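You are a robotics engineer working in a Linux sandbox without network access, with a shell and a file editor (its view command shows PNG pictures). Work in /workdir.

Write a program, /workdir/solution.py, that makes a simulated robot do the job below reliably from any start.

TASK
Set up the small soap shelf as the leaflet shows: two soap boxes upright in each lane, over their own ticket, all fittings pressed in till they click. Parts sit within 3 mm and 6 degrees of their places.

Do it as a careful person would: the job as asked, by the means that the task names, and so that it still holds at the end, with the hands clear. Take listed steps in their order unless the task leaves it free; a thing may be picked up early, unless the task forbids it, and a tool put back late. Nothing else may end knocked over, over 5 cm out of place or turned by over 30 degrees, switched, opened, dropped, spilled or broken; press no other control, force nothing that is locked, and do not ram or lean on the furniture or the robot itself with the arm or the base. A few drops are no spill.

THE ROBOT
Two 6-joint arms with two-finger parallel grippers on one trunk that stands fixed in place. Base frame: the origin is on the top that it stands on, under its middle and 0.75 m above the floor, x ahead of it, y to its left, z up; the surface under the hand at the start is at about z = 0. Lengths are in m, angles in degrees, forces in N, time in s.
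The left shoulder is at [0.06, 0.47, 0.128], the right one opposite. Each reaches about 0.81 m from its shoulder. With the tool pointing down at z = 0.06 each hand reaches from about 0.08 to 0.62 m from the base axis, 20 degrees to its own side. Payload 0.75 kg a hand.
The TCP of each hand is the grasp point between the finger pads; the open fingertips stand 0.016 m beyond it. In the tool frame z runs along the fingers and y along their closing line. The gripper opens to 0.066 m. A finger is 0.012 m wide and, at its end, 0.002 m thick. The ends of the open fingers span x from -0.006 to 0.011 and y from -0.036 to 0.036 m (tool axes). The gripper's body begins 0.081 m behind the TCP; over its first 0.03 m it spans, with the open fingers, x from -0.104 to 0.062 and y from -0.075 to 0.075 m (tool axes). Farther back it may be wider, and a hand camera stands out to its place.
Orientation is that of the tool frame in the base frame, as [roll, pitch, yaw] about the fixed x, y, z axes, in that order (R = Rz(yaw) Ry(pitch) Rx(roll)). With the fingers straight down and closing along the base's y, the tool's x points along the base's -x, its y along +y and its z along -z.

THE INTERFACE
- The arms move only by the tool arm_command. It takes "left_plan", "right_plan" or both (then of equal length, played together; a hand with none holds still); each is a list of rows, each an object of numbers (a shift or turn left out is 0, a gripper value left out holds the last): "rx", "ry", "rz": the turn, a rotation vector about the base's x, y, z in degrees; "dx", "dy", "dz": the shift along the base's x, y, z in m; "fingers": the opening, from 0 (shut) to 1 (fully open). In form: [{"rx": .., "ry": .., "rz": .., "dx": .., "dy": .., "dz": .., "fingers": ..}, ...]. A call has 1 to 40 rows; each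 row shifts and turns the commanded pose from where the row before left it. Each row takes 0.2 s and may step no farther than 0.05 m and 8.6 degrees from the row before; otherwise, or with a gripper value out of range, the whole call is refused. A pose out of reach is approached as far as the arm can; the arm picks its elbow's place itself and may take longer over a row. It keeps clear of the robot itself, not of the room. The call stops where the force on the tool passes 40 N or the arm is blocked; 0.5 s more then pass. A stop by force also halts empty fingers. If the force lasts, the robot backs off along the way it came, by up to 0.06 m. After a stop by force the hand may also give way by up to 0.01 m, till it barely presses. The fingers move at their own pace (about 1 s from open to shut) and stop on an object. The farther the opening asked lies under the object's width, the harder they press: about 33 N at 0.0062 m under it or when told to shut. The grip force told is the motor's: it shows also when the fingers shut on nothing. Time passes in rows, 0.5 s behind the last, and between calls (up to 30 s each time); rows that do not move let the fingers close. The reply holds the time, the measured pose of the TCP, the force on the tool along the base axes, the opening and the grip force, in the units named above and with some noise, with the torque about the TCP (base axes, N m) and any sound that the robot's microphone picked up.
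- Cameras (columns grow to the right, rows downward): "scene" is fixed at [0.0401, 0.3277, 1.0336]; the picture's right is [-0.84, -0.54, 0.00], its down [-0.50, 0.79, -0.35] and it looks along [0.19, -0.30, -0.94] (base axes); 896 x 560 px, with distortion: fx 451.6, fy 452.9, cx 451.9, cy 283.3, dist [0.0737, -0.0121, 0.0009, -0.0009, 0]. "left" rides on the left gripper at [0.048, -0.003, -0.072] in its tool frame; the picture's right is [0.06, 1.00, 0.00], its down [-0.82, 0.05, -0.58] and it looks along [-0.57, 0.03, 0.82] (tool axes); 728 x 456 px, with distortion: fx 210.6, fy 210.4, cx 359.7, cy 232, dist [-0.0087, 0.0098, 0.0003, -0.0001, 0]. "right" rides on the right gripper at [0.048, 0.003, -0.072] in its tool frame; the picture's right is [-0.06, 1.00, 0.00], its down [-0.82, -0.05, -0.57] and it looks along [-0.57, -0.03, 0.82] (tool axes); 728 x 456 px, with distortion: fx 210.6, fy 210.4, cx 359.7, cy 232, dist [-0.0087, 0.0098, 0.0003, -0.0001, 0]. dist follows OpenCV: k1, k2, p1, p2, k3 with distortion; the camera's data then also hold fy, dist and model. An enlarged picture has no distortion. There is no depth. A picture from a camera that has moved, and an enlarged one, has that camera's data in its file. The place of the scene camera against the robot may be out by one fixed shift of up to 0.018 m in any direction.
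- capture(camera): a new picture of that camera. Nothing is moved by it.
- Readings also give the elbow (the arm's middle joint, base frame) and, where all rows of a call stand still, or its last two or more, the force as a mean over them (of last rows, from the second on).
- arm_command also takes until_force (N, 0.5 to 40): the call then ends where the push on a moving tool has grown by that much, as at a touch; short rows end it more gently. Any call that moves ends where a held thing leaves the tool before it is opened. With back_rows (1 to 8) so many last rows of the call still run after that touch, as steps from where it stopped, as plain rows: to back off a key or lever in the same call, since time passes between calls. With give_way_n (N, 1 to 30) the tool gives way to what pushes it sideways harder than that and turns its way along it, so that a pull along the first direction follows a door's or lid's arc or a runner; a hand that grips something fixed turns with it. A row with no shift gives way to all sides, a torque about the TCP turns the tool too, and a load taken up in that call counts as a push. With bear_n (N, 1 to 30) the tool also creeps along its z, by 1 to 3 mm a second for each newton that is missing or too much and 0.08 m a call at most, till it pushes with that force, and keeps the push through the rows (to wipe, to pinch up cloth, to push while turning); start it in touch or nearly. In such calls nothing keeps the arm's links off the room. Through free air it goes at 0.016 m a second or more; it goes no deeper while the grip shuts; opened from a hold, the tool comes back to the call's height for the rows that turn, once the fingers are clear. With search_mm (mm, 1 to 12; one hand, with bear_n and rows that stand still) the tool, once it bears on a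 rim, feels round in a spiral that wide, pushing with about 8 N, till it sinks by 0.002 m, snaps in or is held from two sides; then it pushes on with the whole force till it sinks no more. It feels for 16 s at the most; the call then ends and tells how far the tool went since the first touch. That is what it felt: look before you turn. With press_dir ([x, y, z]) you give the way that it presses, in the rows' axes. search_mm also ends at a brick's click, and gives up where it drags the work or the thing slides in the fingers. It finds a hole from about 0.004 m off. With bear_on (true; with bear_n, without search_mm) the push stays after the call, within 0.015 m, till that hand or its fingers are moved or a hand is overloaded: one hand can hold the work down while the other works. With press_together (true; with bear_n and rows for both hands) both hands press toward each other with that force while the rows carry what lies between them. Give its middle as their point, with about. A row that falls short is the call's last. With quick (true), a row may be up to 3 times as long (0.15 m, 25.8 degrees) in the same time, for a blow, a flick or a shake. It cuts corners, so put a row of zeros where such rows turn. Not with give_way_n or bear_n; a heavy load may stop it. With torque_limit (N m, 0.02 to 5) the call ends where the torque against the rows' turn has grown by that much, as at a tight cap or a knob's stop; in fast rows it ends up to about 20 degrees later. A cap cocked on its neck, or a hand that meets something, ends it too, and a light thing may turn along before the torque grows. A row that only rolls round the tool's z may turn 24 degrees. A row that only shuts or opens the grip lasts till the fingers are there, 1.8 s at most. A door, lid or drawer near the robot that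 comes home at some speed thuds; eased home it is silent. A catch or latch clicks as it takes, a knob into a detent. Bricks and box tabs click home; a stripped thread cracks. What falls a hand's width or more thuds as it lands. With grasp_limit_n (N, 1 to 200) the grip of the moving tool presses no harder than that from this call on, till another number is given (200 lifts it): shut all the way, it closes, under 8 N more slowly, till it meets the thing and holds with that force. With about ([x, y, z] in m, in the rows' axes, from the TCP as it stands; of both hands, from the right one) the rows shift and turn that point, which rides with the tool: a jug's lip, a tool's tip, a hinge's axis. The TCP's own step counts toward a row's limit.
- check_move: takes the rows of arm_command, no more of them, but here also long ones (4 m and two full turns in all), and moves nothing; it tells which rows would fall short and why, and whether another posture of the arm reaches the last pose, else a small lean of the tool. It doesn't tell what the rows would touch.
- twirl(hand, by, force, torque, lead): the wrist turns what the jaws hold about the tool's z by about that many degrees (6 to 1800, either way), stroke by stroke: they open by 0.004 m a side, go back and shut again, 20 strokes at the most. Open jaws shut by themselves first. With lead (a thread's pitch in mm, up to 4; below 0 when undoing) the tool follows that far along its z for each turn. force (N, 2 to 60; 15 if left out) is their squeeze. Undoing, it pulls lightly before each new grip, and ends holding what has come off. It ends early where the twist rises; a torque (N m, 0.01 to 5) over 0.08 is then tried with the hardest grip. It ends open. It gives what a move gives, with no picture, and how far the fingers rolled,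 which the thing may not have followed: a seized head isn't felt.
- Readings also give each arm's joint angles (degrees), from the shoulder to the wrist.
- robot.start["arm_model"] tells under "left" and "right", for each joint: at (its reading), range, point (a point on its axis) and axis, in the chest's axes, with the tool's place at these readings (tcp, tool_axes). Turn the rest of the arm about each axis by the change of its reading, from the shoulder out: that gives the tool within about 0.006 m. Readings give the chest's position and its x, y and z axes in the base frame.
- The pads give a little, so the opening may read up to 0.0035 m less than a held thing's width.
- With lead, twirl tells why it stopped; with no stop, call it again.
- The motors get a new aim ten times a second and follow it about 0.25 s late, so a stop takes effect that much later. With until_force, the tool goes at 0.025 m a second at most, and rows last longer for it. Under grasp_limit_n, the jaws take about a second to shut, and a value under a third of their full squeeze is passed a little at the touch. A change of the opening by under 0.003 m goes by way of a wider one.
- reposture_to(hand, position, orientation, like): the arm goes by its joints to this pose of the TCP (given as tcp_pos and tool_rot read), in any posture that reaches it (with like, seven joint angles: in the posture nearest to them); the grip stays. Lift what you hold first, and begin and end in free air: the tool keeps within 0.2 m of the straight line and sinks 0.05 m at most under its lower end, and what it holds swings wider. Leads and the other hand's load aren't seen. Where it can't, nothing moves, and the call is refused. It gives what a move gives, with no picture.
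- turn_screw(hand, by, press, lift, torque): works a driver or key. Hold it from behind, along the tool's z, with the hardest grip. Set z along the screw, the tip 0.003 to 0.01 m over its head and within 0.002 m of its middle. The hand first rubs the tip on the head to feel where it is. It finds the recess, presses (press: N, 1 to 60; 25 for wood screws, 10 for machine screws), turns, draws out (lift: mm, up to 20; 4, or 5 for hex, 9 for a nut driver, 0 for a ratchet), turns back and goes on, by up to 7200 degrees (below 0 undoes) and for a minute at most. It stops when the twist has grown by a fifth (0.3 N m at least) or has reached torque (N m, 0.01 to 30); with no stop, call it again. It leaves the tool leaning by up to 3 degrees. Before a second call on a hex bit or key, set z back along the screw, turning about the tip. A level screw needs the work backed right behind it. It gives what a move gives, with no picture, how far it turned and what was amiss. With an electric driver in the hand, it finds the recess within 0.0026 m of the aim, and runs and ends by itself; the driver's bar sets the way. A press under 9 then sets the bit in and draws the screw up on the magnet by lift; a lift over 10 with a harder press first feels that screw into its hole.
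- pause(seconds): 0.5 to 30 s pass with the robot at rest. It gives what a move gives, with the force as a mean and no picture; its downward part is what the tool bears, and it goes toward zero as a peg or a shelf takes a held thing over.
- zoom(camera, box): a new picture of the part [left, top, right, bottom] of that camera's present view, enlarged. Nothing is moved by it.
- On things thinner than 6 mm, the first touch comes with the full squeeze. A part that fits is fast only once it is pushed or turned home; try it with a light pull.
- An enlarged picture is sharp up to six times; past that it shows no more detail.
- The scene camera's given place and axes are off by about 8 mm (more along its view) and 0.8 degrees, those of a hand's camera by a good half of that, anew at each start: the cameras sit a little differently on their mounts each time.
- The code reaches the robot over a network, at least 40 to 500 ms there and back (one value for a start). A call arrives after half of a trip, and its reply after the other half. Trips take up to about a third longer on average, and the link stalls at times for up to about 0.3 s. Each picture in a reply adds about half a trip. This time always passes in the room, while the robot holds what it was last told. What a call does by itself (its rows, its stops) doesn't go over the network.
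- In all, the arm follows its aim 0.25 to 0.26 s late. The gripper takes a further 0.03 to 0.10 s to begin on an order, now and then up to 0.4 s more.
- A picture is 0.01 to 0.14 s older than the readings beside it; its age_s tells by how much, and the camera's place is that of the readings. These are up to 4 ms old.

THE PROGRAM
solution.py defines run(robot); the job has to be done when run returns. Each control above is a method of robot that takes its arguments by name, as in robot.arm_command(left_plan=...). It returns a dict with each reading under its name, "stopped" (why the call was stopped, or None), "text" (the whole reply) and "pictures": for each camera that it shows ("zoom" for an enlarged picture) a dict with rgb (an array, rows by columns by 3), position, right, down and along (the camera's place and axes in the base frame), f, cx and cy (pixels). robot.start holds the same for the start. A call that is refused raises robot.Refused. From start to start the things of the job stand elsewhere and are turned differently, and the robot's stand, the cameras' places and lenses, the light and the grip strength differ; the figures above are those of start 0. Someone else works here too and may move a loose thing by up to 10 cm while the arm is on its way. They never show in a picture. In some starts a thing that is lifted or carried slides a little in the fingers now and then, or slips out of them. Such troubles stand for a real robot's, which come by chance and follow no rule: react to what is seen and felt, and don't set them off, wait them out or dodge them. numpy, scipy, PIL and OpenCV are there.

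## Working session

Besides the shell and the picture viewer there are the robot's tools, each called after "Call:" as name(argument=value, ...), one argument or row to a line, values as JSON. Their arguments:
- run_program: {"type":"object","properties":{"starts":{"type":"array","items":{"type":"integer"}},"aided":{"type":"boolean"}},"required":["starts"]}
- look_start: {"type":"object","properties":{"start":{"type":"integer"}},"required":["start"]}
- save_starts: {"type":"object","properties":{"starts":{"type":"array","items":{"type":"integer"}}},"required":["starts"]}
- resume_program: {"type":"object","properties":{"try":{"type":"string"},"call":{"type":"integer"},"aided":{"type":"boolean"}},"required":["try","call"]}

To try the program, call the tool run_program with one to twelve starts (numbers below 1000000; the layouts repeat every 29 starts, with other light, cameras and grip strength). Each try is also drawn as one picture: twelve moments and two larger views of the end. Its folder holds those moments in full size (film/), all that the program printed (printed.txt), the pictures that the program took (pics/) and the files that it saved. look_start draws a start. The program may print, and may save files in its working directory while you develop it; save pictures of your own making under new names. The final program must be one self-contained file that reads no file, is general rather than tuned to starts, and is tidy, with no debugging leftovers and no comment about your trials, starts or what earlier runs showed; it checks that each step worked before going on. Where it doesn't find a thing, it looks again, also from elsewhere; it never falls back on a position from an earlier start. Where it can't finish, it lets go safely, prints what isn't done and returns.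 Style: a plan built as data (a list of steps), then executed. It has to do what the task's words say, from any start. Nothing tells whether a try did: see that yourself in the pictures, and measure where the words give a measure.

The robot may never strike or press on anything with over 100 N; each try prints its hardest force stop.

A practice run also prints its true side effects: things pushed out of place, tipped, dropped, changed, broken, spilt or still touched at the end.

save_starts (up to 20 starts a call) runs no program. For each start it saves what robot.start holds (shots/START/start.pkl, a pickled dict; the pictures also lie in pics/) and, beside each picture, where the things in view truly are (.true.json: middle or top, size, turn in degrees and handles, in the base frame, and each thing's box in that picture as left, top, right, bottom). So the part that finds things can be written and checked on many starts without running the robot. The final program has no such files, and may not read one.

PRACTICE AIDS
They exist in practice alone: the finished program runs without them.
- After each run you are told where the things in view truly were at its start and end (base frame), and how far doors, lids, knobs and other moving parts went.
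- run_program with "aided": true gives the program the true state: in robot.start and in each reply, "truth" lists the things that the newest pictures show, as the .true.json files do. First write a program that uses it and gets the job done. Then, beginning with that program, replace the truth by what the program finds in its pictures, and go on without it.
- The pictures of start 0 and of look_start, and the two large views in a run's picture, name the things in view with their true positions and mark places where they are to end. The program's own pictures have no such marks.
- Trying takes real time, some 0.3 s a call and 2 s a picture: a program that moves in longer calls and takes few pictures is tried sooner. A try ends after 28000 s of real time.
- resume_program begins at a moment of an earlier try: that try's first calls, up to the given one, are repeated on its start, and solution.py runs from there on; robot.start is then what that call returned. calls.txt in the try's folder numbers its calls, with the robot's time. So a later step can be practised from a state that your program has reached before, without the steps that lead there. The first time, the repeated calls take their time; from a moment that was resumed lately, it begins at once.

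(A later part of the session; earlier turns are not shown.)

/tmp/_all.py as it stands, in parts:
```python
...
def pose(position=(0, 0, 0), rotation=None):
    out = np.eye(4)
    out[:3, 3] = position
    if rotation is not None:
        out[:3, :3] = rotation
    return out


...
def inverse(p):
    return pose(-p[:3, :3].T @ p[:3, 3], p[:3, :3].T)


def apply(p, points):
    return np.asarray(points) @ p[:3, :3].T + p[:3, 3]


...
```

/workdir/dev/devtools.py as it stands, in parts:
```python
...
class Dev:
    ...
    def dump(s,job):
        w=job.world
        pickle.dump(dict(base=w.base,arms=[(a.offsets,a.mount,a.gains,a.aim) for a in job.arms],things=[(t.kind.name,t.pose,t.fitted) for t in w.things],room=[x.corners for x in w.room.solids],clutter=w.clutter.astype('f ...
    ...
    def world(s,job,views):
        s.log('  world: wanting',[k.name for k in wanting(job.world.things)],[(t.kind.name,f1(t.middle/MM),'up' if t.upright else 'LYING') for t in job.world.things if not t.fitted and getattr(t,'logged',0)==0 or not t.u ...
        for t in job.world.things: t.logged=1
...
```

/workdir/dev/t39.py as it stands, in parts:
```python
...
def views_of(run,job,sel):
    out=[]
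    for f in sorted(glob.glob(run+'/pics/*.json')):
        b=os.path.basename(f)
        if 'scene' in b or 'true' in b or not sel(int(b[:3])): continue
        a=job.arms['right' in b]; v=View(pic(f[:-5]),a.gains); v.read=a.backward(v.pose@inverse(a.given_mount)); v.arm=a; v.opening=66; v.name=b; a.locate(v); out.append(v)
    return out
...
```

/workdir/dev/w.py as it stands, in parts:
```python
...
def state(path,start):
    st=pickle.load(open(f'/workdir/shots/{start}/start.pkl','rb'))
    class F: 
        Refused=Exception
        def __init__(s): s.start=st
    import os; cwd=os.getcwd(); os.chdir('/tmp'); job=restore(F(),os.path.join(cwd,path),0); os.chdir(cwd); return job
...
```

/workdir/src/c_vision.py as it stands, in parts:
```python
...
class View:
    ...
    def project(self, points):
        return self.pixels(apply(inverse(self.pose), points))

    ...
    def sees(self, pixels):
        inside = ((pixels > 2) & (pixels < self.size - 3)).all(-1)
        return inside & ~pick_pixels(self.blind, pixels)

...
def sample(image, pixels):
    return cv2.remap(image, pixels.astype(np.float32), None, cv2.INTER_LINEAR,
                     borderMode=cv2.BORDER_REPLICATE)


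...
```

```bash
cd /workdir/dev; cat t41.py t42.py t39.py w.py devtools.py whole.py build.py
```

```text
from w import *
def dropviews(path,job):
    d=pickle.load(open(path,'rb')); out=[]
    for x in d['views']:
        v=View.__new__(View); v.rgb=cv2.imdecode(x['rgb'],1).astype('f4'); v.focal,v.centre=x['focal'],x['centre']; v.size=np.array(v.rgb.shape[1::-1])
        v.empty=np.unpackbits(x['empty'])[:v.size.prod()].reshape(v.size[::-1])>0; v.maps,v.masks={},{}; v.arm=job.arms[x['side']=='right']; v.read=x['read']; v.opening=x['opening']; v.arm.locate(v); out.append(v)
    return out,d['truth']
CASES=[('021_start9',213,213,(.327,-.332,.03),'olive'),('021_start9',233,233,(.197,-.366,.038),'lavender'),('021_start9',253,253,(.412,-.009,.04),'lavender'),('022_start9',272,271,(.393,.162,.046),'orange'),('022_start9',292,292,(.419,.194,.084),'orange')]
def crop(v,c,things=(),half=70,k=3):
    im=np.clip(v.rgb*1.3,0,255).astype('u1'); im=cv2.resize(im,None,fx=k,fy=k,interpolation=cv2.INTER_CUBIC)
    for t in things: draw(v,t.kind.traces,t.pose,(),img=im,k=k,col=(255,0,0))
    return cv2.getRectSubPix(im,(2*half*k,2*half*k),tuple(map(float,v.project(np.array(c))*k)))
if __name__=='__main__':
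    rows=[]
    for run,s,n,c,col in CASES:
        job=state(f'../runs/{run}/state{s}.pkl',9); V,T=dropviews(f'../runs/{run}/drop{n}.pkl',job); rows.append(np.hstack([crop(v,c,half=55) for v in V]))
        T=T['things'] if isinstance(T,dict) else T
        print([(t['name'],t['centre'],t['yaw'],t['tilt']) for t in T if col in t['name'] and 'box' in t['name']])
    cv2.imwrite('m.png',np.vstack(rows)[:,:,::-1])
from t41 import *
rows=[]
for run,s,n,c,col in CASES:
    job=state(f'../runs/{run}/state{s}.pkl',9); V,T=dropviews(f'../runs/{run}/drop{n}.pkl',job); W=job.world; K=BOXES[col]; t0=time.process_time()
    P=[]
    for v in V:
        unknown=~grown(v.paint([t.body for t in W.things]),3); patch=cv2.morphologyEx(np.uint8(v.mask(col)&unknown),cv2.MORPH_CLOSE,np.ones((3,3)))
        k,labels,stats,cen=cv2.connectedComponentsWithStats(patch); j=1+stats[1:,4].argmax(); P.append((stats[j,4],v,labels==j,cen[j]))
    _,v,b,cen=sorted(P,key=lambda p:-p[0])[1]; R=[]
    for g in guesses(v,b,cen,[K]):
        r=list(tumbled(V,v.pose[:3,3],g,W.things)); print('  guess',f1(g.pose[2,:3]),'%.2f'%agreement(V,g,W.things),' '.join('%.2f/%.2f'%x[:2] for x in r)); R+=r
    sc,su,t=max(R,key=lambda r:r[0]+r[1]); print(col,f1(t.middle/MM-np.array(c)/MM),'tilt %.0f'%np.degrees(np.arccos(t.pose[2,2])),'%.2f %.2f'%(sc,su),'%.1fs'%(time.process_time()-t0))
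    rows.append(np.hstack([crop(v,c,[t],half=55) for v in V]))
cv2.imwrite('m.png',np.vstack(rows)[:,:,::-1])
from w import *
def views_of(run,job,sel):
    out=[]
    for f in sorted(glob.glob(run+'/pics/*.json')):
        b=os.path.basename(f)
        if 'scene' in b or 'true' in b or not sel(int(b[:3])): continue
        a=job.arms['right' in b]; v=View(pic(f[:-5]),a.gains); v.read=a.backward(v.pose@inverse(a.given_mount)); v.arm=a; v.opening=66; v.name=b; a.locate(v); out.append(v)
    return out
def face(v,p,side):
    x,z=np.meshgrid(np.arange(-42,42,.5)*-side,np.arange(56,-4,-.5)); pts=np.stack([x,x*0+15*side,z],-1)*MM
    return sample(v.rgb,v.project(apply(p,pts)))
if __name__=='__main__':
    run='/workdir/runs/019_start16'; job=state('../runs/019_start16/state81.pkl',16); V=views_of(run,job,lambda n:0<n<105); rows=[]
    print([v.name for v in V][-3:])
    for t in job.world.things:
        if 'box' in t.kind.name:
            c=[]
            for v in V:
                e=apply(inverse(t.pose),v.pose[:3,3])-(0,0,.026); d=np.linalg.norm(e)
                if v.sees(v.project(t.middle)): c.append((abs(e[1])/d**3,v,np.sign(e[1])))
            c.sort(key=lambda c:-c[0]); rows.append(np.hstack([face(v,t.pose,s) for _,v,s in c[:8]]))
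    cv2.imwrite('m.png',np.clip(np.vstack(rows)*1.3,0,255).astype('u1')[:,:,::-1])
from rec1 import *
from devtools import *
def state(path,start):
    st=pickle.load(open(f'/workdir/shots/{start}/start.pkl','rb'))
    class F: 
        Refused=Exception
        def __init__(s): s.start=st
    import os; cwd=os.getcwd(); os.chdir('/tmp'); job=restore(F(),os.path.join(cwd,path),0); os.chdir(cwd); return job
def why(W,arm,q,op,ign=None):
    tool=arm.forward(q); o=[]
    for nm,shape in(('fingers',fingers(op)),*((f'body{i}',Shape([b],5*MM)) for i,b in enumerate(BODY))):
      for (n,b),m in zip(list(zip(('room','stand','base'),W.fixed))+[(t.kind.name,t.body) for t in W.things if t is not ign],[10,8,1]+[1 if t.fitted else 4 for t in W.things if t is not ign]):
        g=gap((shape,tool),b)
        if g<(m+2)*MM: o.append((nm,n,round(g/MM)))
    elbow,corner=arm.elbow(q); wrist = tool[:3, 3] - tool[:3, 2] * HAND
    l1=np.linspace(arm.shoulder, elbow, 10); l2=np.linspace(elbow, wrist + unit(elbow - wrist) * 0.105, 8)
    for n,g in(('upper',gripper(op).nearest(apply(inverse(tool),l1),.1)-.025),('fore',gripper(op).nearest(apply(inverse(tool),l2),.1)-.025),('elbow',W.room.nearest(np.r_[l1,l2,[corner]],.1)-.045),('clutter',gripper(op).nearest(apply(inverse(tool),W.clutter),.1)-.006),('table',apply(tool,gripper(op).corners)[:,2].min()-.002)):
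        if g<.002: o.append((n,round(g/MM)))
    return o
def explain(W,opts,k=8):
    for o in sorted(opts,key=lambda o:o.strain)[:k]: print('  ',o.arm.side,o.hold.grip.tips,round(o.strain,1),round(o.cost,1),slant(o.way[-1]@o.hold.tool),[why(W,o.arm,o.arm.backward(w@o.hold.tool),o.opening,o.thing) for w in (o.way[-1],o.way[0])])
from load import *
import core,time
KIND={k.name:k for k in KINDS}
def tw(a,b): return to_twist(inverse(a)@b)/[MM,MM,MM,DEG,DEG,DEG]
def f1(a): return '['+' '.join('%.1f'%x for x in a)+']'
def slant(T): return round(np.degrees(np.arccos(min(1,-T[2,2]))))
class Dev:
    job=None; n=0; f=None; frame=np.eye(4); truth=None; tbase=None
    def true(s,thing,p):
        if not s.truth: return ''
        T=s.truth['things'] if isinstance(s.truth,dict) else s.truth
        for t in T:
            if 'base' in t['name']: s.tbase=flat(*t['centre'][:2],t['yaw']*DEG)
        if s.tbase is None: return ''
        p=s.tbase@inverse(s.job.world.base)@p; m=apply(p,thing.kind.shape.middle)
        T=[t for t in T if thing.kind.name.split()[-1] in t['name']]
        if not T: return ' | no truth'
        t=min(T,key=lambda t:np.linalg.norm(m-t['centre']))
        if np.linalg.norm(m-t['centre'])>.04: return ' | far'
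        return f" | true-mine {f1((t['centre']-m)@p[:3,:3]/MM)} yaw {((t['yaw']-yaw_of(p)/DEG+90)%(180 if thing.kind.two_faced else 360)-90):.1f} tilt {t['tilt']} vs {np.degrees(np.arccos(min(1,p[2,2]))):.1f}"
    def log(s,*a):
        if s.f is None: s.f=open('log.txt','w')
        print(*a,file=s.f,flush=True)
    def save(s,tag,img): cv2.imwrite(f'v{s.n:02d}{tag}.jpg',img[:,:,::-1])
    def move(s,job,step,m):
        s.n+=1; s.job=job; s.frame=job.world.base
        s.log(f'#{s.n} call {s.calls()} t={m.arm.reply["t"]:.0f} {step} {m.arm.side} {"final" if m.step else "RELAY to "+f1(m.way[-1][:3,3]/MM)} from {f1(m.thing.middle/MM)} tips {m.hold.grip.tips} slant {slant(m.thing.pose@m.hold.tool)}/{slant(m.way[-1]@m.hold.tool)}')
        s.dump(job)
        for t in job.world.things: t.logged=1
    def calls(s): return getattr(s.job.arms[0].robot,'n','?')
    def dump(s,job):
        w=job.world
        pickle.dump(dict(base=w.base,arms=[(a.offsets,a.mount,a.gains,a.aim) for a in job.arms],things=[(t.kind.name,t.pose,t.fitted) for t in w.things],room=[x.corners for x in w.room.solids],clutter=w.clutter.astype('f4'),done=[PLAN.index(d) for d in job.done]),open(f'state{s.calls()}.pkl','wb'))
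    def seen(s,view,job,thing,fit):
        s.log(f'  seen {fit.support:.2f} {fit.count} {f1(tw(thing.pose,fit.pose))}'+s.true(thing,fit.pose)); s.save('a',draw(view,thing.kind.traces,fit.pose,job.world.near(thing.middle,thing)))
    def held(s,view,load,fit):
        pickle.dump(dict(side=load.arm.side,kind=load.thing.kind.name,pose=load.pose,tool=view.tool,cam=view.pose,opening=view.opening,gains=load.arm.gains,truth=s.truth,base=s.job.world.base,grip=(load.grip.axis,load.grip.tips),rgb=cv2.imencode('.png',np.uint8(np.clip(view.rgb,0,255)))[1],focal=view.focal,centre=view.centre,empty=np.packbits(view.empty)),open(f'held{s.calls()}.pkl','wb'))
        s.log(f'  held {fit.support:.2f} {fit.count} {f1(tw(view.tool@load.pose,fit.pose))} open {load.arm.opening:.1f}'+s.true(load.thing,fit.pose)); s.img=draw(view,load.thing.kind.traces,fit.pose); s.save('b',s.img)
    def base(s,view,job,traces,fit):
        at=np.eye(4); at[:3,3]=apply(inverse(job.world.base),view.tool[:3,3])*(1,1,0)
        s.log(f'  base {fit.support:.2f} {fit.count} {f1(tw(job.world.base@at,fit.pose@at))}'); s.save('b',draw(view,lambda eye:traces,fit.pose,(),img=s.img,col=(255,0,255)))
    def moved(s,arm,tool,heard=''):
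        R=s.frame[:3,:3]; s.log(f'    at {f1((apply(arm.tool,TIPS)-apply(tool,TIPS))@R/MM)} {f1(turn_between(tool,arm.tool)@R/DEG)} F {f1(arm.force@R)} {heard.strip()}')
    def world(s,job,views):
        s.log('  world: wanting',[k.name for k in wanting(job.world.things)],[(t.kind.name,f1(t.middle/MM),'up' if t.upright else 'LYING') for t in job.world.things if not t.fitted and getattr(t,'logged',0)==0 or not t.upright])
        for t in job.world.things: t.logged=1
    def trouble(s,job,t):
        s.log(f'  TROUBLE at call {s.calls()}: {t}; open {job.busy.opening:.1f} tips {f1(apply(job.busy.tool,TIPS)/MM)}')
        if getattr(s,'stop',0): raise SystemExit
    def gripped(s,arm,grip): s.log(f'  gripped {arm.opening:.1f} of {grip.width} F {arm.reply[arm.side+"_grip_force"]}')
    def check(s,view,job,thing,seen):
        s.log(f'  check {seen:.2f}'+s.true(thing,thing.pose)); s.save('c',draw(view,thing.kind.traces,thing.pose,job.world.near(thing.middle,thing)))
DEV=core.DEV=Dev()
class Counted:
    def __init__(s,robot,n=0): s.r=robot; s.n=n; s.start=robot.start; s.Refused=robot.Refused; s.rec=open('rec.pkl','wb')
    def __getattr__(s,k):
        def call(**kw):
            s.n+=1; t0=time.time(); r=getattr(s.r,k)(**kw)
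            pickle.dump((s.n,k,kw,{a:b for a,b in r.items() if a not in('pictures','text')},[(a.aim,) for a in DEV.job.arms] if DEV.job else 0,time.time()-t0),s.rec); s.rec.flush()
            if r.get('truth'): DEV.truth=r['truth']
            if 'heard' in r['text'] or r['stopped']: DEV.log('    >> call',s.n,k,(r['stopped'] or '')[:90],r['text'].partition('heard')[2].strip().split('\n')[0])
            return r
        return call
def restore(robot,path,n):
    d=pickle.load(open(path,'rb')); robot.start.setdefault('pictures',{})
    for side in('left','right'): robot.start['pictures'].setdefault(side,{'rgb':np.zeros((4,4,3),'u1')})
    job=Job(Counted(robot,n)); w=job.world; w.base=d['base']
    for a,c in zip(job.arms,d['arms']):
        a.offsets,a.mount,a.gains=c[:3]
        if len(c)>3: a.aim=c[3]
    w.things=[Thing(KIND[k],p,f) for k,p,f in d['things']]; w.room=Shape([Solid(c/MM) for c in d['room']],12*MM); w.clutter=d['clutter']; job.focus=w.base[:3,3]; job.done=[PLAN[i] for i in d['done']]
    DEV.job=job
    return job
import sys; sys.path.insert(0,'/workdir/dev')
from devtools import *
def run(robot):
    init=Job.__init__
    def spy(s,r): init(s,r); DEV.job=s
    Job.__init__=spy
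    core.run(Counted(robot)); print('cpu',round(time.process_time()))
import glob,re
head=open('/workdir/src/0_head.txt').read()
src=head+'\n\n'.join(open(f).read() for f in sorted(glob.glob('/workdir/src/[a-z]_*.py')))
src=''.join(l for l in src.splitlines(True) if not l.strip().startswith('DEV.'))
assert 'DEV' not in src
compile(src,'solution.py','exec'); open('/workdir/final.py','w').write(src)
print(len(src.splitlines()),'lines; longest',max(map(len,src.splitlines())))
```

```bash
cd /workdir/dev; cat rec1.py load.py core.py | head -60; python3 t39.py; cat t38.py
```

```text
from load import *
import sys
def recs(p):
    f=open(p,'rb'); out=[]
    while True:
        try: out.append(pickle.load(f))
        except EOFError: return out
def replay(run,start):
    st=pickle.load(open(f'/workdir/shots/{start}/start.pkl','rb'))
    return st,recs(run+'/rec.pkl')
if __name__=='__main__':
    st,R=replay('/workdir/runs/013_start3',3)
    arms=[Arm(Fake(st),s) for s in('left','right')]
    a=arms[1]
    for n,k,kw,r,aims,dt in R:
        if k!='arm_command' or 'right_plan' not in kw: continue
        q0=a.read.copy(); aim0,slack0=aims[1]
        T=a.forward(aim0)
        for row in kw['right_plan']:
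            T=pose(T[:3,3]+[row.get(x,0) for x in('dx','dy','dz')],cv2.Rodrigues(np.array([row.get(x,0.) for x in('rx','ry','rz')])*DEG)[0]@T[:3,:3])
        aim1=a.backward(T); a.note(r)
        print(n,len(kw['right_plan']),'daim',(aim1-aim0)/DEG,'dread',(a.read-q0)/DEG,'aim-read',(aim1-a.read)/DEG,'F',r['right_force'],'z %.1f'%(r['right_tcp_pos'][2]*1e3))
from core import *
import json,os
from PIL import Image
class Fake:
    def __init__(s,start): s.start=start
def pic(path):
    d=json.load(open(path+'.json')); d['rgb']=np.array(Image.open(path+'.png').convert('RGB')); return d
def load(run,n,cal=True):
    st=pickle.load(open(f'/workdir/shots/{n}/start.pkl','rb'))
    arms=[Arm(Fake(st),s) for s in('left','right')]
    base=None
    if cal:
        base,c=pickle.load(open(run+'/cal.pkl','rb'))[:2]
        for a,cc in zip(arms,c): a.offsets,a.mount,a.gains=cc
    views=[]
    for f in sorted(glob.glob(run+'/pics/*.json')):
        b=os.path.basename(f)[:-5]
        if b.startswith('000') or 'scene' in b or 'true' in b: continue
        a=arms[0] if 'left' in b else arms[1]
        v=View(pic(f[:-5]),a.gains if a.gains is not None else (1,1,1)); v.read=a.backward(v.pose@inverse(a.given_mount)); v.arm=a; v.opening=66; v.name=b; a.locate(v); views.append(v)
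    return arms,base,views
def truth(n):
    out={}
    for c in('scene','left','right'):
        d=json.load(open(f'/workdir/shots/{n}/pics/000_{c}.true.json'))
        for t in d['things']: out[(t['name'],tuple(t['centre']))]=t
    return list(out.values())
import glob,pickle,sys
_src=''.join(open(f).read()+'\n\n' for f in sorted(glob.glob('/workdir/src/[a-z]_*.py')))
open('/tmp/_all.py','w').write(_src)
exec(compile(_src,'/tmp/_all.py','exec'))
np.set_printoptions(precision=2,suppress=True,linewidth=200)
def draw(view,traces,placed,hiders=(),img=None,col=(255,255,0),k=2,gain=1.3):
    if img is None:
        img=np.clip(view.rgb*gain,0,255).astype('u1'); img[view.blind]=img[view.blind]//2+np.uint8([40,0,0]); img=cv2.resize(img,None,fx=k,fy=k,interpolation=cv2.INTER_CUBIC)
    p,o,c=outline_in(view,traces,placed,hiders)
    for u in view.project(apply(placed,p)):
        cv2.circle(img,tuple(np.int32(((u+.5)*k-.5)*16)),14,col,-1,cv2.LINE_AA,4)
['098_right.json', '100_right.json', '103_right.json']
from w import *
job=state('../runs/019_start8/state554.pkl',8); W=job.world
f=[t for t in W.things if t.kind is FLAG][0]; print(f.middle,yaw_of(f.pose)/DEG)
c=W.clutter; d=np.linalg.norm(c[:,:2]-f.middle[:2],axis=1); print(len(c),[(r,(d<r).sum(),c[d<r,2].max(initial=0)) for r in(.03,.04,.05,.06,.08,.1)])
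o=take_options(W,job.arms,f,f.pose); print(len(o)); explain(W,o,14)
import matplotlib
```

View /workdir/dev/m.png

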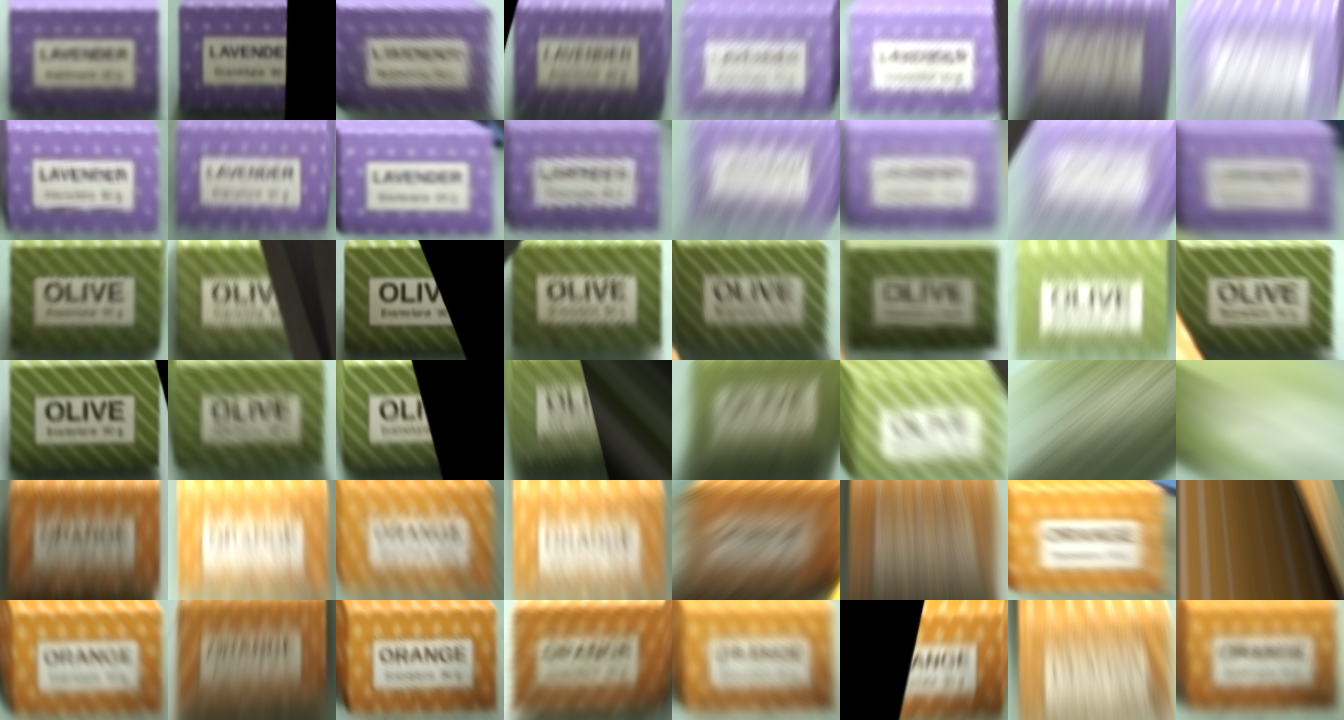

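```bash
cd /workdir/dev; cat > t43.py <<'EOF'
from t39 import *
def ev(view,placed):
    eye=apply(inverse(placed),view.pose[:3,3])-(0,0,.026); side=np.sign(eye[1]); d=np.linalg.norm(eye)
    x,z=np.meshgrid(np.arange(-16,17,2.),np.arange(8,44.1,.5)); px=view.project(apply(placed,np.stack([x,x*0+15*side,z],-1)*MM))
    sharp=np.linalg.norm(px[0,8]-px[-1,8])/36
    if not view.sees(px).all(): return None
    p=np.log(sample(view.rgb,px).sum(2).mean(1))
    dip=cv2.morphologyEx(p[None],cv2.MORPH_CLOSE,np.ones((1,21)))[0]-p
    zz=z[:,0]
    a=(dip*np.clip(1-abs(zz-29.5)/6,0,1)).sum()-(dip*np.clip(1-abs(zz-22.5)/6,0,1)).sum()
    P=lambda h:np.interp(h,zz,p)
    b=P(24.5)+P(34.5)-2*P(29.5)-(P(27.5)+P(17.5)-2*P(22.5))
    return sharp,abs(eye[1])/d,a,b
import re
A=[]
for run in sorted(glob.glob('../runs/01[789]_*')):
    n=int(run.split('start')[1]); sts=sorted(int(re.findall(r'state(\d+)',f)[0]) for f in glob.glob(run+'/state*.pkl'))
    job=state(f'{run}/state{sts[0]}.pkl',n); V=views_of(run,job,lambda k:0<k<sts[0])
    for t in job.world.things:
        if 'box' in t.kind.name:
            E=np.array([e for v in V if (e:=ev(v,t.pose))]); A+=list(E)
            E=E[np.argsort(-E[:,0])][:6]
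            print(run[-10:],t.kind.name[:4],' '.join('%.2f:%+.2f/%+.2f'%(e[0],e[2],e[3]) for e in E))
A=np.array(A); pickle.dump(A,open('/tmp/A.pkl','wb'))
for lo,hi in((0,.2),(.2,.3),(.3,.4),(.4,.5),(.5,.6),(.6,.8),(.8,3)):
    s=A[(A[:,0]>=lo)&(A[:,0]<hi)]; print(lo,hi,len(s),np.percentile(s[:,2],[2,10,50,90]),np.percentile(s[:,3],[2,10,50,90]))
EOF
python3 t43.py
```

```text
017_start0 lave 0.56:+1.76/+0.90 0.53:+0.00/-0.00 0.38:+0.00/-0.01 0.37:+0.00/+0.05 0.30:+0.00/+0.02 0.06:+0.00/-0.00
017_start0 lave 0.58:-0.00/+0.02 0.53:+0.00/-0.24 0.52:+0.06/+0.08 0.37:+0.15/+0.17 0.36:+0.00/+0.11 0.33:+0.00/+0.02
017_start0 oliv 1.02:+1.29/+0.63 0.92:+1.19/+0.50 0.83:+1.33/+0.71 0.58:+0.57/+0.27 0.43:-0.31/-0.32 0.42:-0.22/-0.29
017_start0 oliv 0.45:+0.00/-0.02 0.39:+0.23/+0.21 0.38:+0.42/+0.25 0.37:+0.53/+0.22 0.33:+0.13/-0.05 0.30:+0.00/+0.01
017_start0 oran 0.72:+1.92/+1.00 0.65:+1.71/+0.89 0.44:-0.00/-0.04 0.38:+0.83/+0.52 0.35:+0.98/+0.52 0.31:+0.03/-0.00
017_start0 oran 0.75:+0.86/+0.47 0.69:+0.00/+0.02 0.67:+2.76/+1.14 0.55:+2.26/+0.80 0.37:+1.14/+0.48 0.36:+0.03/+0.02
017_start1 lave 1.11:+0.69/+0.26 0.80:+1.23/+0.77 0.56:+0.12/+0.02 0.42:+0.85/+0.52 0.40:+0.98/+0.61 0.36:+0.20/+0.12
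017_start1 lave 0.87:+1.77/+1.23 0.59:+1.54/+0.77 0.58:+0.85/+0.41 0.40:+1.75/+0.57 0.37:+1.31/+0.64 0.34:+1.20/+0.66
017_start1 oliv 0.42:+0.08/-0.13 0.40:+0.90/+0.46 0.39:+0.19/-0.01 0.34:+0.00/+0.03 0.19:-0.00/-0.01
017_start1 oliv 0.54:+0.49/+0.20 0.51:+0.37/+0.08 0.50:+0.98/+0.53 0.42:+0.62/+0.31 0.41:+0.64/+0.25 0.39:+0.20/+0.22
017_start1 oran 0.90:+2.67/+1.39 0.65:+2.68/+1.28 0.51:-0.30/-0.32 0.39:+1.34/+0.70 0.25:+0.20/+0.20 0.19:+0.00/-0.01
017_start1 oran 0.99:+2.15/+1.24 0.81:+0.00/+0.01 0.78:+2.17/+1.19 0.63:+0.00/+0.07 0.50:-0.05/-0.15 0.50:-0.00/-0.10
017_start2 lave 0.77:+2.62/+1.27 0.51:+1.35/+0.71 0.42:+1.92/+0.94 0.38:+0.80/+0.52 0.37:+0.00/+0.02 0.23:-0.00/+0.00
017_start2 lave 0.48:+0.00/-0.01 0.47:+0.11/+0.12 0.43:+0.26/+0.15 0.42:+0.33/+0.21 0.40:+0.41/+0.15 0.40:+0.83/+0.24
017_start2 oliv 0.82:+0.53/+0.38 0.65:+0.99/+0.54 0.62:+0.00/-0.05 0.59:+0.35/+0.26 0.58:+0.00/-0.05 0.42:+0.81/+0.38
017_start2 oliv 0.54:+0.00/-0.00 0.48:+0.00/-0.01 0.44:+0.78/+0.34 0.43:+0.00/+0.03 0.41:-0.00/+0.00
017_start2 oran 0.80:+1.96/+1.31 0.75:+1.49/+0.80 0.59:-0.60/-0.38 0.59:-0.00/-0.01 0.43:+2.49/+1.21 0.41:+1.79/+0.96
017_start2 oran 1.06:+1.13/+0.53 0.92:+2.18/+0.83 0.83:+0.00/-0.01 0.44:+0.87/+0.22 0.43:-0.01/-0.16 0.40:+0.00/-0.03
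017_start4 lave 0.90:+1.22/-0.03 0.66:+0.00/-0.01 0.51:-0.03/-0.08 0.41:+0.12/+0.04 0.36:+0.00/-0.02 0.29:+0.14/+0.09
017_start4 lave 0.73:+0.25/+0.14 0.70:+0.88/-0.19 0.61:+0.00/+0.00 0.41:+0.23/+0.19 0.41:-0.08/-0.19 0.36:-0.27/-0.32
017_start4 oliv 0.65:+1.62/+0.73 0.64:+1.43/+0.81 0.45:+0.00/+0.02 0.42:+1.30/+0.58 0.41:+0.00/+0.01 0.38:+1.10/+0.51
017_start4 oliv 0.76:+0.57/+0.03 0.59:+1.14/+0.64 0.54:+0.56/+0.26 0.50:+0.00/+0.02 0.40:+0.16/+0.12 0.40:+0.00/-0.01
017_start4 oran 0.65:+2.13/+1.12 0.64:+2.56/+1.26 0.45:+0.88/-0.19 0.42:+0.75/+0.37 0.38:+1.02/+0.31 0.37:+1.67/+0.70
017_start4 oran 0.79:+1.20/+0.64 0.57:+0.07/-0.01 0.48:+1.39/-0.04 0.43:+1.04/+0.50 0.41:+0.64/+0.37 0.37:+0.65/+0.35
018_start3 lave 0.80:+1.54/+0.12 0.66:+0.48/-0.07 0.56:-0.55/-0.45 0.55:+0.29/+0.11 0.52:-0.03/-0.13 0.49:-0.46/-0.39
018_start3 lave 0.52:+0.61/+0.39 0.47:+0.90/-0.04 0.42:+1.60/+0.56 0.42:+0.58/+0.29 0.39:-0.02/-0.03 0.39:+0.91/+0.49
018_start3 oliv 0.91:-1.18/-0.94 0.71:+0.27/+0.03 0.52:+0.71/+0.34 0.44:+1.29/+0.55 0.41:+0.04/+0.00 0.39:+0.54/+0.37
018_start3 oran 0.80:+2.92/+1.44 0.67:+1.63/+0.84 0.60:+2.41/+1.04 0.43:+0.28/+0.17 0.35:+1.07/+0.22 0.35:+0.49/+0.01
018_start3 oran 0.64:+0.06/+0.14 0.63:-0.15/-0.21 0.43:+0.00/+0.01 0.40:+0.00/+0.08 0.34:+0.00/-0.04 0.33:+0.00/-0.07
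018_start3 oliv 0.68:+0.93/+0.50 0.57:+0.89/+0.16 0.43:+0.00/+0.06 0.42:+0.00/+0.00 0.36:+0.59/+0.44 0.21:+0.01/+0.00
018_start5 lave 1.30:-0.12/-0.33 0.61:+0.01/-0.13 0.58:+0.00/-0.00 0.39:+0.29/+0.12 0.36:-0.07/-0.07 0.33:+0.00/+0.00
018_start5 lave 1.06:-0.94/-0.74 0.65:+0.77/+0.49 0.37:+0.03/-0.03 0.36:-0.01/-0.02 0.33:+0.00/-0.01 0.30:-0.04/-0.08
018_start5 oliv 0.87:+0.00/+0.02 0.59:+0.70/+0.34 0.58:+0.00/+0.04 0.50:+0.50/+0.26 0.50:+0.44/+0.24 0.41:+0.04/-0.06
018_start5 oliv 0.66:+0.02/-0.03 0.63:+0.14/+0.03 0.53:+0.00/+0.00 0.38:+0.06/-0.02 0.17:+0.00/+0.01 0.14:+0.00/+0.02
018_start5 oran 0.90:+1.16/+0.67 0.69:+0.00/+0.05 0.66:+1.44/+0.63 0.60:+0.68/+0.38 0.50:+0.61/+0.34 0.41:+0.09/+0.11
018_start5 oran 0.86:+1.43/+0.87 0.73:+0.13/+0.06 0.70:+1.20/+0.72 0.65:+0.00/+0.04 0.41:-0.02/-0.03 0.37:+0.13/+0.08
018_start6 lave 0.98:+0.47/-0.33 0.60:-1.36/-0.75 0.60:-1.24/-1.03 0.55:-0.66/-0.36 0.48:-0.36/-0.29 0.47:-0.38/-0.33
018_start6 lave 1.12:+1.94/+0.39 0.40:+0.00/-0.05 0.39:+0.00/-0.00 0.39:+1.00/+0.54 0.38:+0.39/+0.03
018_start6 oliv 0.90:+1.49/+0.55 0.77:+1.58/+0.51 0.52:+0.00/-0.10 0.47:+0.00/-0.01 0.45:+0.04/+0.03 0.42:+1.11/+0.54
018_start6 oliv 1.17:+1.58/+0.77 0.71:+1.56/+0.79 0.42:+1.22/+0.62 0.42:+0.06/-0.03 0.40:+1.79/+0.73 0.38:+0.30/+0.21
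018_start6 oran 0.66:+2.19/+1.09 0.61:+0.90/+0.41 0.60:-0.00/+0.14 0.59:+1.95/+0.91 0.49:+0.00/+0.01 0.42:+0.02/-0.26
018_start6 oran 0.53:+0.61/+0.26 0.44:+0.27/+0.11 0.43:+0.00/+0.03 0.41:+0.32/+0.18 0.40:+1.37/+0.72 0.36:+0.94/+0.48
018_start7 lave 0.66:+0.53/+0.29 0.62:+0.29/+0.15 0.54:+0.74/+0.37 0.41:+1.10/+0.54 0.39:+0.64/+0.34 0.38:+0.96/+0.58
018_start7 lave 0.83:+0.00/+0.01 0.73:+2.11/+1.05 0.70:+0.00/-0.00 0.52:+0.31/+0.37 0.39:+0.00/+0.04 0.38:+0.01/+0.19
018_start7 oliv 0.88:+1.33/+0.70 0.59:+1.24/+0.68 0.58:+0.03/+0.15 0.53:-0.00/-0.00 0.44:+0.02/-0.07 0.43:+0.00/-0.00
018_start7 oliv 0.53:+0.65/+0.31 0.48:+0.00/-0.02 0.43:+0.00/-0.00 0.40:+0.02/+0.01 0.40:+1.21/+0.63 0.34:+0.01/+0.00
018_start7 oran 0.86:+2.64/+1.35 0.83:+2.97/+1.64 0.81:+3.09/+1.67 0.76:+2.29/+1.17 0.76:+2.33/+1.21 0.65:+0.00/-0.02
018_start7 oran 0.83:+2.21/+1.03 0.57:+1.84/+0.76 0.52:+2.30/+1.20 0.39:+1.71/+0.86 0.36:+0.01/+0.07 0.31:+0.01/+0.04
19_start16 lave 0.88:-0.14/-0.17 0.81:+0.06/-0.01 0.79:+2.36/+0.97 0.55:+1.24/+0.67 0.41:+1.17/+0.68 0.40:+0.00/+0.00
19_start16 lave 0.76:+1.25/+0.80 0.57:+0.01/+0.02 0.47:+1.83/+0.79 0.42:+0.06/+0.11 0.42:+0.89/+0.47 0.40:+0.00/+0.07
19_start16 oliv 0.77:+1.42/+0.72 0.64:+0.01/+0.02 0.45:+1.28/+0.65 0.41:+0.72/+0.36 0.40:+0.41/+0.28 0.39:+0.11/+0.14
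19_start16 oliv 0.80:+1.43/+0.67 0.39:+0.00/+0.01 0.39:+0.00/-0.06 0.37:+1.20/+0.42 0.35:+0.00/+0.10 0.16:+0.01/+0.00
19_start16 oran 0.81:+1.90/+0.99 0.70:+0.00/+0.01 0.48:+0.93/+0.45 0.39:+0.01/+0.04 0.36:+0.17/+0.04 0.25:+0.62/+0.35
19_start16 oran 0.76:+0.23/+0.02 0.75:+1.21/+0.63 0.49:+0.00/+0.02 0.41:+2.01/+0.78 0.40:+1.41/+0.65 0.37:+0.93/+0.54
19_start17 lave 0.73:+1.55/+0.91 0.60:+0.15/+0.17 0.43:+0.20/+0.23 0.40:+0.52/+0.29 0.39:+0.16/+0.14 0.35:+0.61/+0.37
19_start17 lave 0.93:+0.93/+0.38 0.77:+1.91/+1.33 0.70:+2.11/+1.07 0.61:-0.00/+0.01 0.48:+2.23/+0.87 0.48:+0.00/-0.05
19_start17 oliv 0.62:-0.02/-0.11 0.44:+1.26/+0.57 0.41:+0.00/-0.00 0.40:+0.00/+0.06 0.40:+0.00/+0.01 0.38:+0.25/+0.08
19_start17 oliv 0.93:+0.90/+0.24 0.83:+1.23/+0.34 0.83:+1.12/+0.86 0.73:+1.41/+0.50 0.48:+0.04/+0.06 0.42:+0.63/+0.30
19_start17 oran 1.08:+1.62/+0.85 0.83:+0.28/+0.20 0.81:-0.80/-0.32 0.47:+0.58/+0.25 0.38:-0.00/+0.00 0.37:+0.00/+0.02
19_start17 oran 1.07:+0.90/+0.50 1.01:+1.19/+0.58 0.85:+2.47/+0.03 0.39:+0.00/-0.06 0.37:+0.62/+0.33 0.37:+0.00/-0.01
019_start8 lave 1.49:+2.55/+1.51 0.80:+2.10/+1.37 0.45:+1.50/+0.74 0.42:+0.00/+0.02 0.41:+0.10/+0.15 0.40:+0.20/+0.22
019_start8 lave 0.75:+0.00/-0.01 0.62:+0.94/+0.43 0.58:+1.73/+0.94 0.45:+1.18/+0.67 0.39:+0.12/+0.10 0.33:+0.00/-0.00
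019_start8 oliv 0.62:+0.68/+0.27 0.56:+0.01/+0.03 0.46:+0.30/+0.08 0.42:-0.00/+0.00 0.42:+1.03/+0.52 0.40:+0.95/+0.44
019_start8 oliv 0.81:+0.41/+0.28 0.59:-0.00/-0.01 0.46:+0.00/-0.00 0.39:+0.00/+0.06 0.32:+0.09/+0.02 0.27:+0.02/-0.02
019_start8 oran 0.87:+2.59/+1.44 0.70:+2.18/+1.13 0.56:+0.88/+0.43 0.43:+1.15/+0.55 0.41:+1.78/+0.71 0.40:+0.19/+0.08
019_start8 oran 0.77:+2.06/+1.11 0.39:-0.34/-0.05 0.38:+0.01/+0.11 0.35:+0.50/+0.31 0.30:+0.00/+0.00
019_start9 lave 0.54:+0.50/+0.19 0.42:+1.45/+0.60 0.41:+1.55/+0.64 0.40:+0.76/+0.36 0.35:+0.00/+0.00 0.25:+0.02/-0.08
019_start9 lave 0.74:+0.00/+0.03 0.69:+1.70/+0.88 0.61:+0.00/-0.00 0.48:+1.00/+0.52 0.41:+1.54/+0.83 0.33:+0.05/+0.07
019_start9 oliv 0.77:+0.84/+0.45 0.69:+0.89/+0.39 0.63:+0.92/+0.44 0.62:+1.26/+0.55 0.42:+1.16/+0.51 0.40:+1.12/+0.49
019_start9 oliv 0.93:+1.06/+0.71 0.67:+0.95/+0.49 0.63:+0.97/+0.49 0.51:+1.05/+0.53 0.50:+0.00/+0.00 0.43:+0.75/+0.37
019_start9 oran 0.84:+0.02/+0.05 0.70:+1.24/+0.63 0.70:+0.35/+0.26 0.55:+2.08/+0.81 0.53:+0.06/+0.13 0.50:+1.64/+0.43
019_start9 oran 0.73:+3.09/+1.59 0.68:+2.16/+1.17 0.57:+2.81/+1.45 0.50:+1.08/+0.58 0.46:+0.31/+0.17 0.40:+1.77/+0.92
0 0.2 41 [-0.01 -0.    0.    0.  ] [-0.02 -0.01  0.    0.02]
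0.2 0.3 56 [-0.09 -0.    0.    0.19] [-0.1  -0.03  0.    0.13]
0.3 0.4 163 [-0.09  0.    0.12  1.14] [-0.08 -0.02  0.08  0.54]
0.4 0.5 126 [-0.37 -0.    0.26  1.52] [-0.32 -0.12  0.13  0.69]
0.5 0.6 66 [-1.07 -0.03  0.36  1.75] [-0.66 -0.18  0.18  0.78]
0.6 0.8 84 [-0.01  0.    0.94  2.26] [-0.15 -0.01  0.49  1.17]
0.8 3 51 [-0.94  0.    1.22  2.59] [-0.74 -0.17  0.53  1.39]
```

```bash
cd /workdir/dev; cat > t43.py <<'EOF'
from t39 import *
def ev(view,placed):
    eye=apply(inverse(placed),view.pose[:3,3])-(0,0,.026); side=np.sign(eye[1]); d=np.linalg.norm(eye)
    x,z=np.meshgrid(np.arange(-16,17,2.),np.arange(5,47.1,.5)); px=view.project(apply(placed,np.stack([x,x*0+15*side,z],-1)*MM))
    sharp=np.linalg.norm(px[0,8]-px[-1,8])/42
    if not view.sees(px).all(): return None
    p=sample(view.rgb,px).min(2).mean(1); zz=z[:,0]
    closed=cv2.morphologyEx(p[None],cv2.MORPH_CLOSE,np.ones((1,21)))[0]
    mid=zz[np.convolve(closed,np.ones(51),'same').argmax()]
    a=((closed-p)*np.clip((zz-mid)/3,-1,1)*(abs(zz-mid)<11)).sum()/closed.max()
    return sharp,abs(eye[1])/d,a,mid
import re
A=[];S=[]
for run in sorted(glob.glob('../runs/01[789]_*')):
    n=int(run.split('start')[1]); sts=sorted(int(re.findall(r'state(\d+)',f)[0]) for f in glob.glob(run+'/state*.pkl'))
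    job=state(f'{run}/state{sts[0]}.pkl',n); V=views_of(run,job,lambda k:0<k<sts[0])
    for t in job.world.things:
        if 'box' in t.kind.name:
            E=np.array([e for v in V if (e:=ev(v,t.pose))]); A+=list(E)
            E=E[np.argsort(-E[:,0])][:6]; S.append(E[:,2].sum())
            if E[:,2].min()<-.15 or S[-1]<1: print(run[-10:],t.kind.name[:4],' '.join('%.2f:%+.2f/%.0f'%(e[0],e[2],e[3]) for e in E))
A=np.array(A); print(np.sort(S))
for lo,hi in((0,.2),(.2,.3),(.3,.4),(.4,.5),(.5,.6),(.6,.8),(.8,3)):
    s=A[(A[:,0]>=lo)&(A[:,0]<hi)]; print(lo,hi,len(s),np.percentile(s[:,2],[0,2,10,50,90]))
EOF
python3 t43.py
```

```text
017_start0 lave 0.58:-0.02/34 0.53:+0.00/24 0.52:+0.04/26 0.37:+0.31/22 0.36:-0.30/18 0.33:+0.14/30
017_start1 oliv 0.54:+1.19/24 0.51:+1.23/23 0.50:+1.47/24 0.42:+1.34/24 0.41:+1.68/24 0.39:-0.81/18
017_start1 oran 0.99:+3.14/24 0.82:-0.10/18 0.78:+3.39/24 0.63:+0.00/24 0.50:-0.43/18 0.50:-0.33/18
018_start3 oliv 0.91:+1.04/18 0.71:+1.46/23 0.52:+1.28/24 0.44:+1.37/26 0.41:-0.21/18 0.39:+0.39/26
018_start3 oran 0.64:+1.83/34 0.63:-0.48/18 0.43:+0.01/34 0.40:+0.00/25 0.34:+0.16/34 0.33:+0.03/34
018_start5 oliv 0.87:-0.16/18 0.60:+1.15/24 0.58:+0.00/32 0.50:+0.60/26 0.50:+0.33/26 0.41:+0.30/23
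018_start5 oliv 0.66:+0.00/24 0.63:+0.66/24 0.53:+0.01/34 0.38:+0.08/23 0.17:+0.00/22 0.14:+0.00/24
018_start7 oliv 0.53:+1.20/24 0.48:-0.00/25 0.43:+0.00/22 0.40:+0.00/25 0.40:+1.80/25 0.34:-0.19/18
018_start7 oran 0.83:+2.42/25 0.57:+1.95/26 0.52:+2.73/24 0.39:+1.67/24 0.36:+0.00/26 0.31:-0.17/18
19_start17 oran 1.08:+2.35/24 0.84:+0.02/28 0.81:+0.35/18 0.47:+1.54/23 0.38:+0.00/18 0.37:-0.16/18
019_start8 oliv 0.81:+0.27/26 0.59:-0.01/34 0.46:+0.00/24 0.39:+0.00/26 0.32:+0.07/24 0.27:+0.00/24
019_start9 lave 0.54:+0.38/28 0.42:+1.42/26 0.41:+1.29/26 0.40:+0.44/27 0.35:+0.00/34 0.25:-0.16/18
[ 0.16  0.33  0.75  1.17  1.22  1.55  1.71  1.88  2.17  2.22  2.34  2.51  2.53  2.67  2.76  2.81  2.82  2.92  2.93  3.04  3.37  3.41  3.43  3.44  3.53  3.55  3.73  3.75  3.92  3.93  4.09  4.28  4.54
  4.64  4.65  4.69  4.7   5.18  5.34  5.4   5.4   5.48  5.63  5.63  5.65  5.68  5.82  5.95  6.01  6.07  6.09  6.12  6.16  6.25  6.56  6.58  6.87  6.94  7.06  7.19  7.23  7.26  7.62  7.62  8.6   9.97
 10.02 10.36 11.17 11.94 15.65 17.46]
0 0.2 41 [-0.03 -0.03 -0.01  0.    0.  ]
0.2 0.3 56 [-0.34 -0.28 -0.05  0.    0.22]
0.3 0.4 160 [-0.81 -0.22 -0.02  0.17  1.15]
0.4 0.5 127 [-0.43 -0.16  0.    0.53  1.64]
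0.5 0.6 64 [-0.04 -0.03 -0.    0.81  2.05]
0.6 0.8 81 [-0.48 -0.08  0.    1.43  3.11]
0.8 3 51 [-0.16 -0.1  -0.    1.41  3.38]
```

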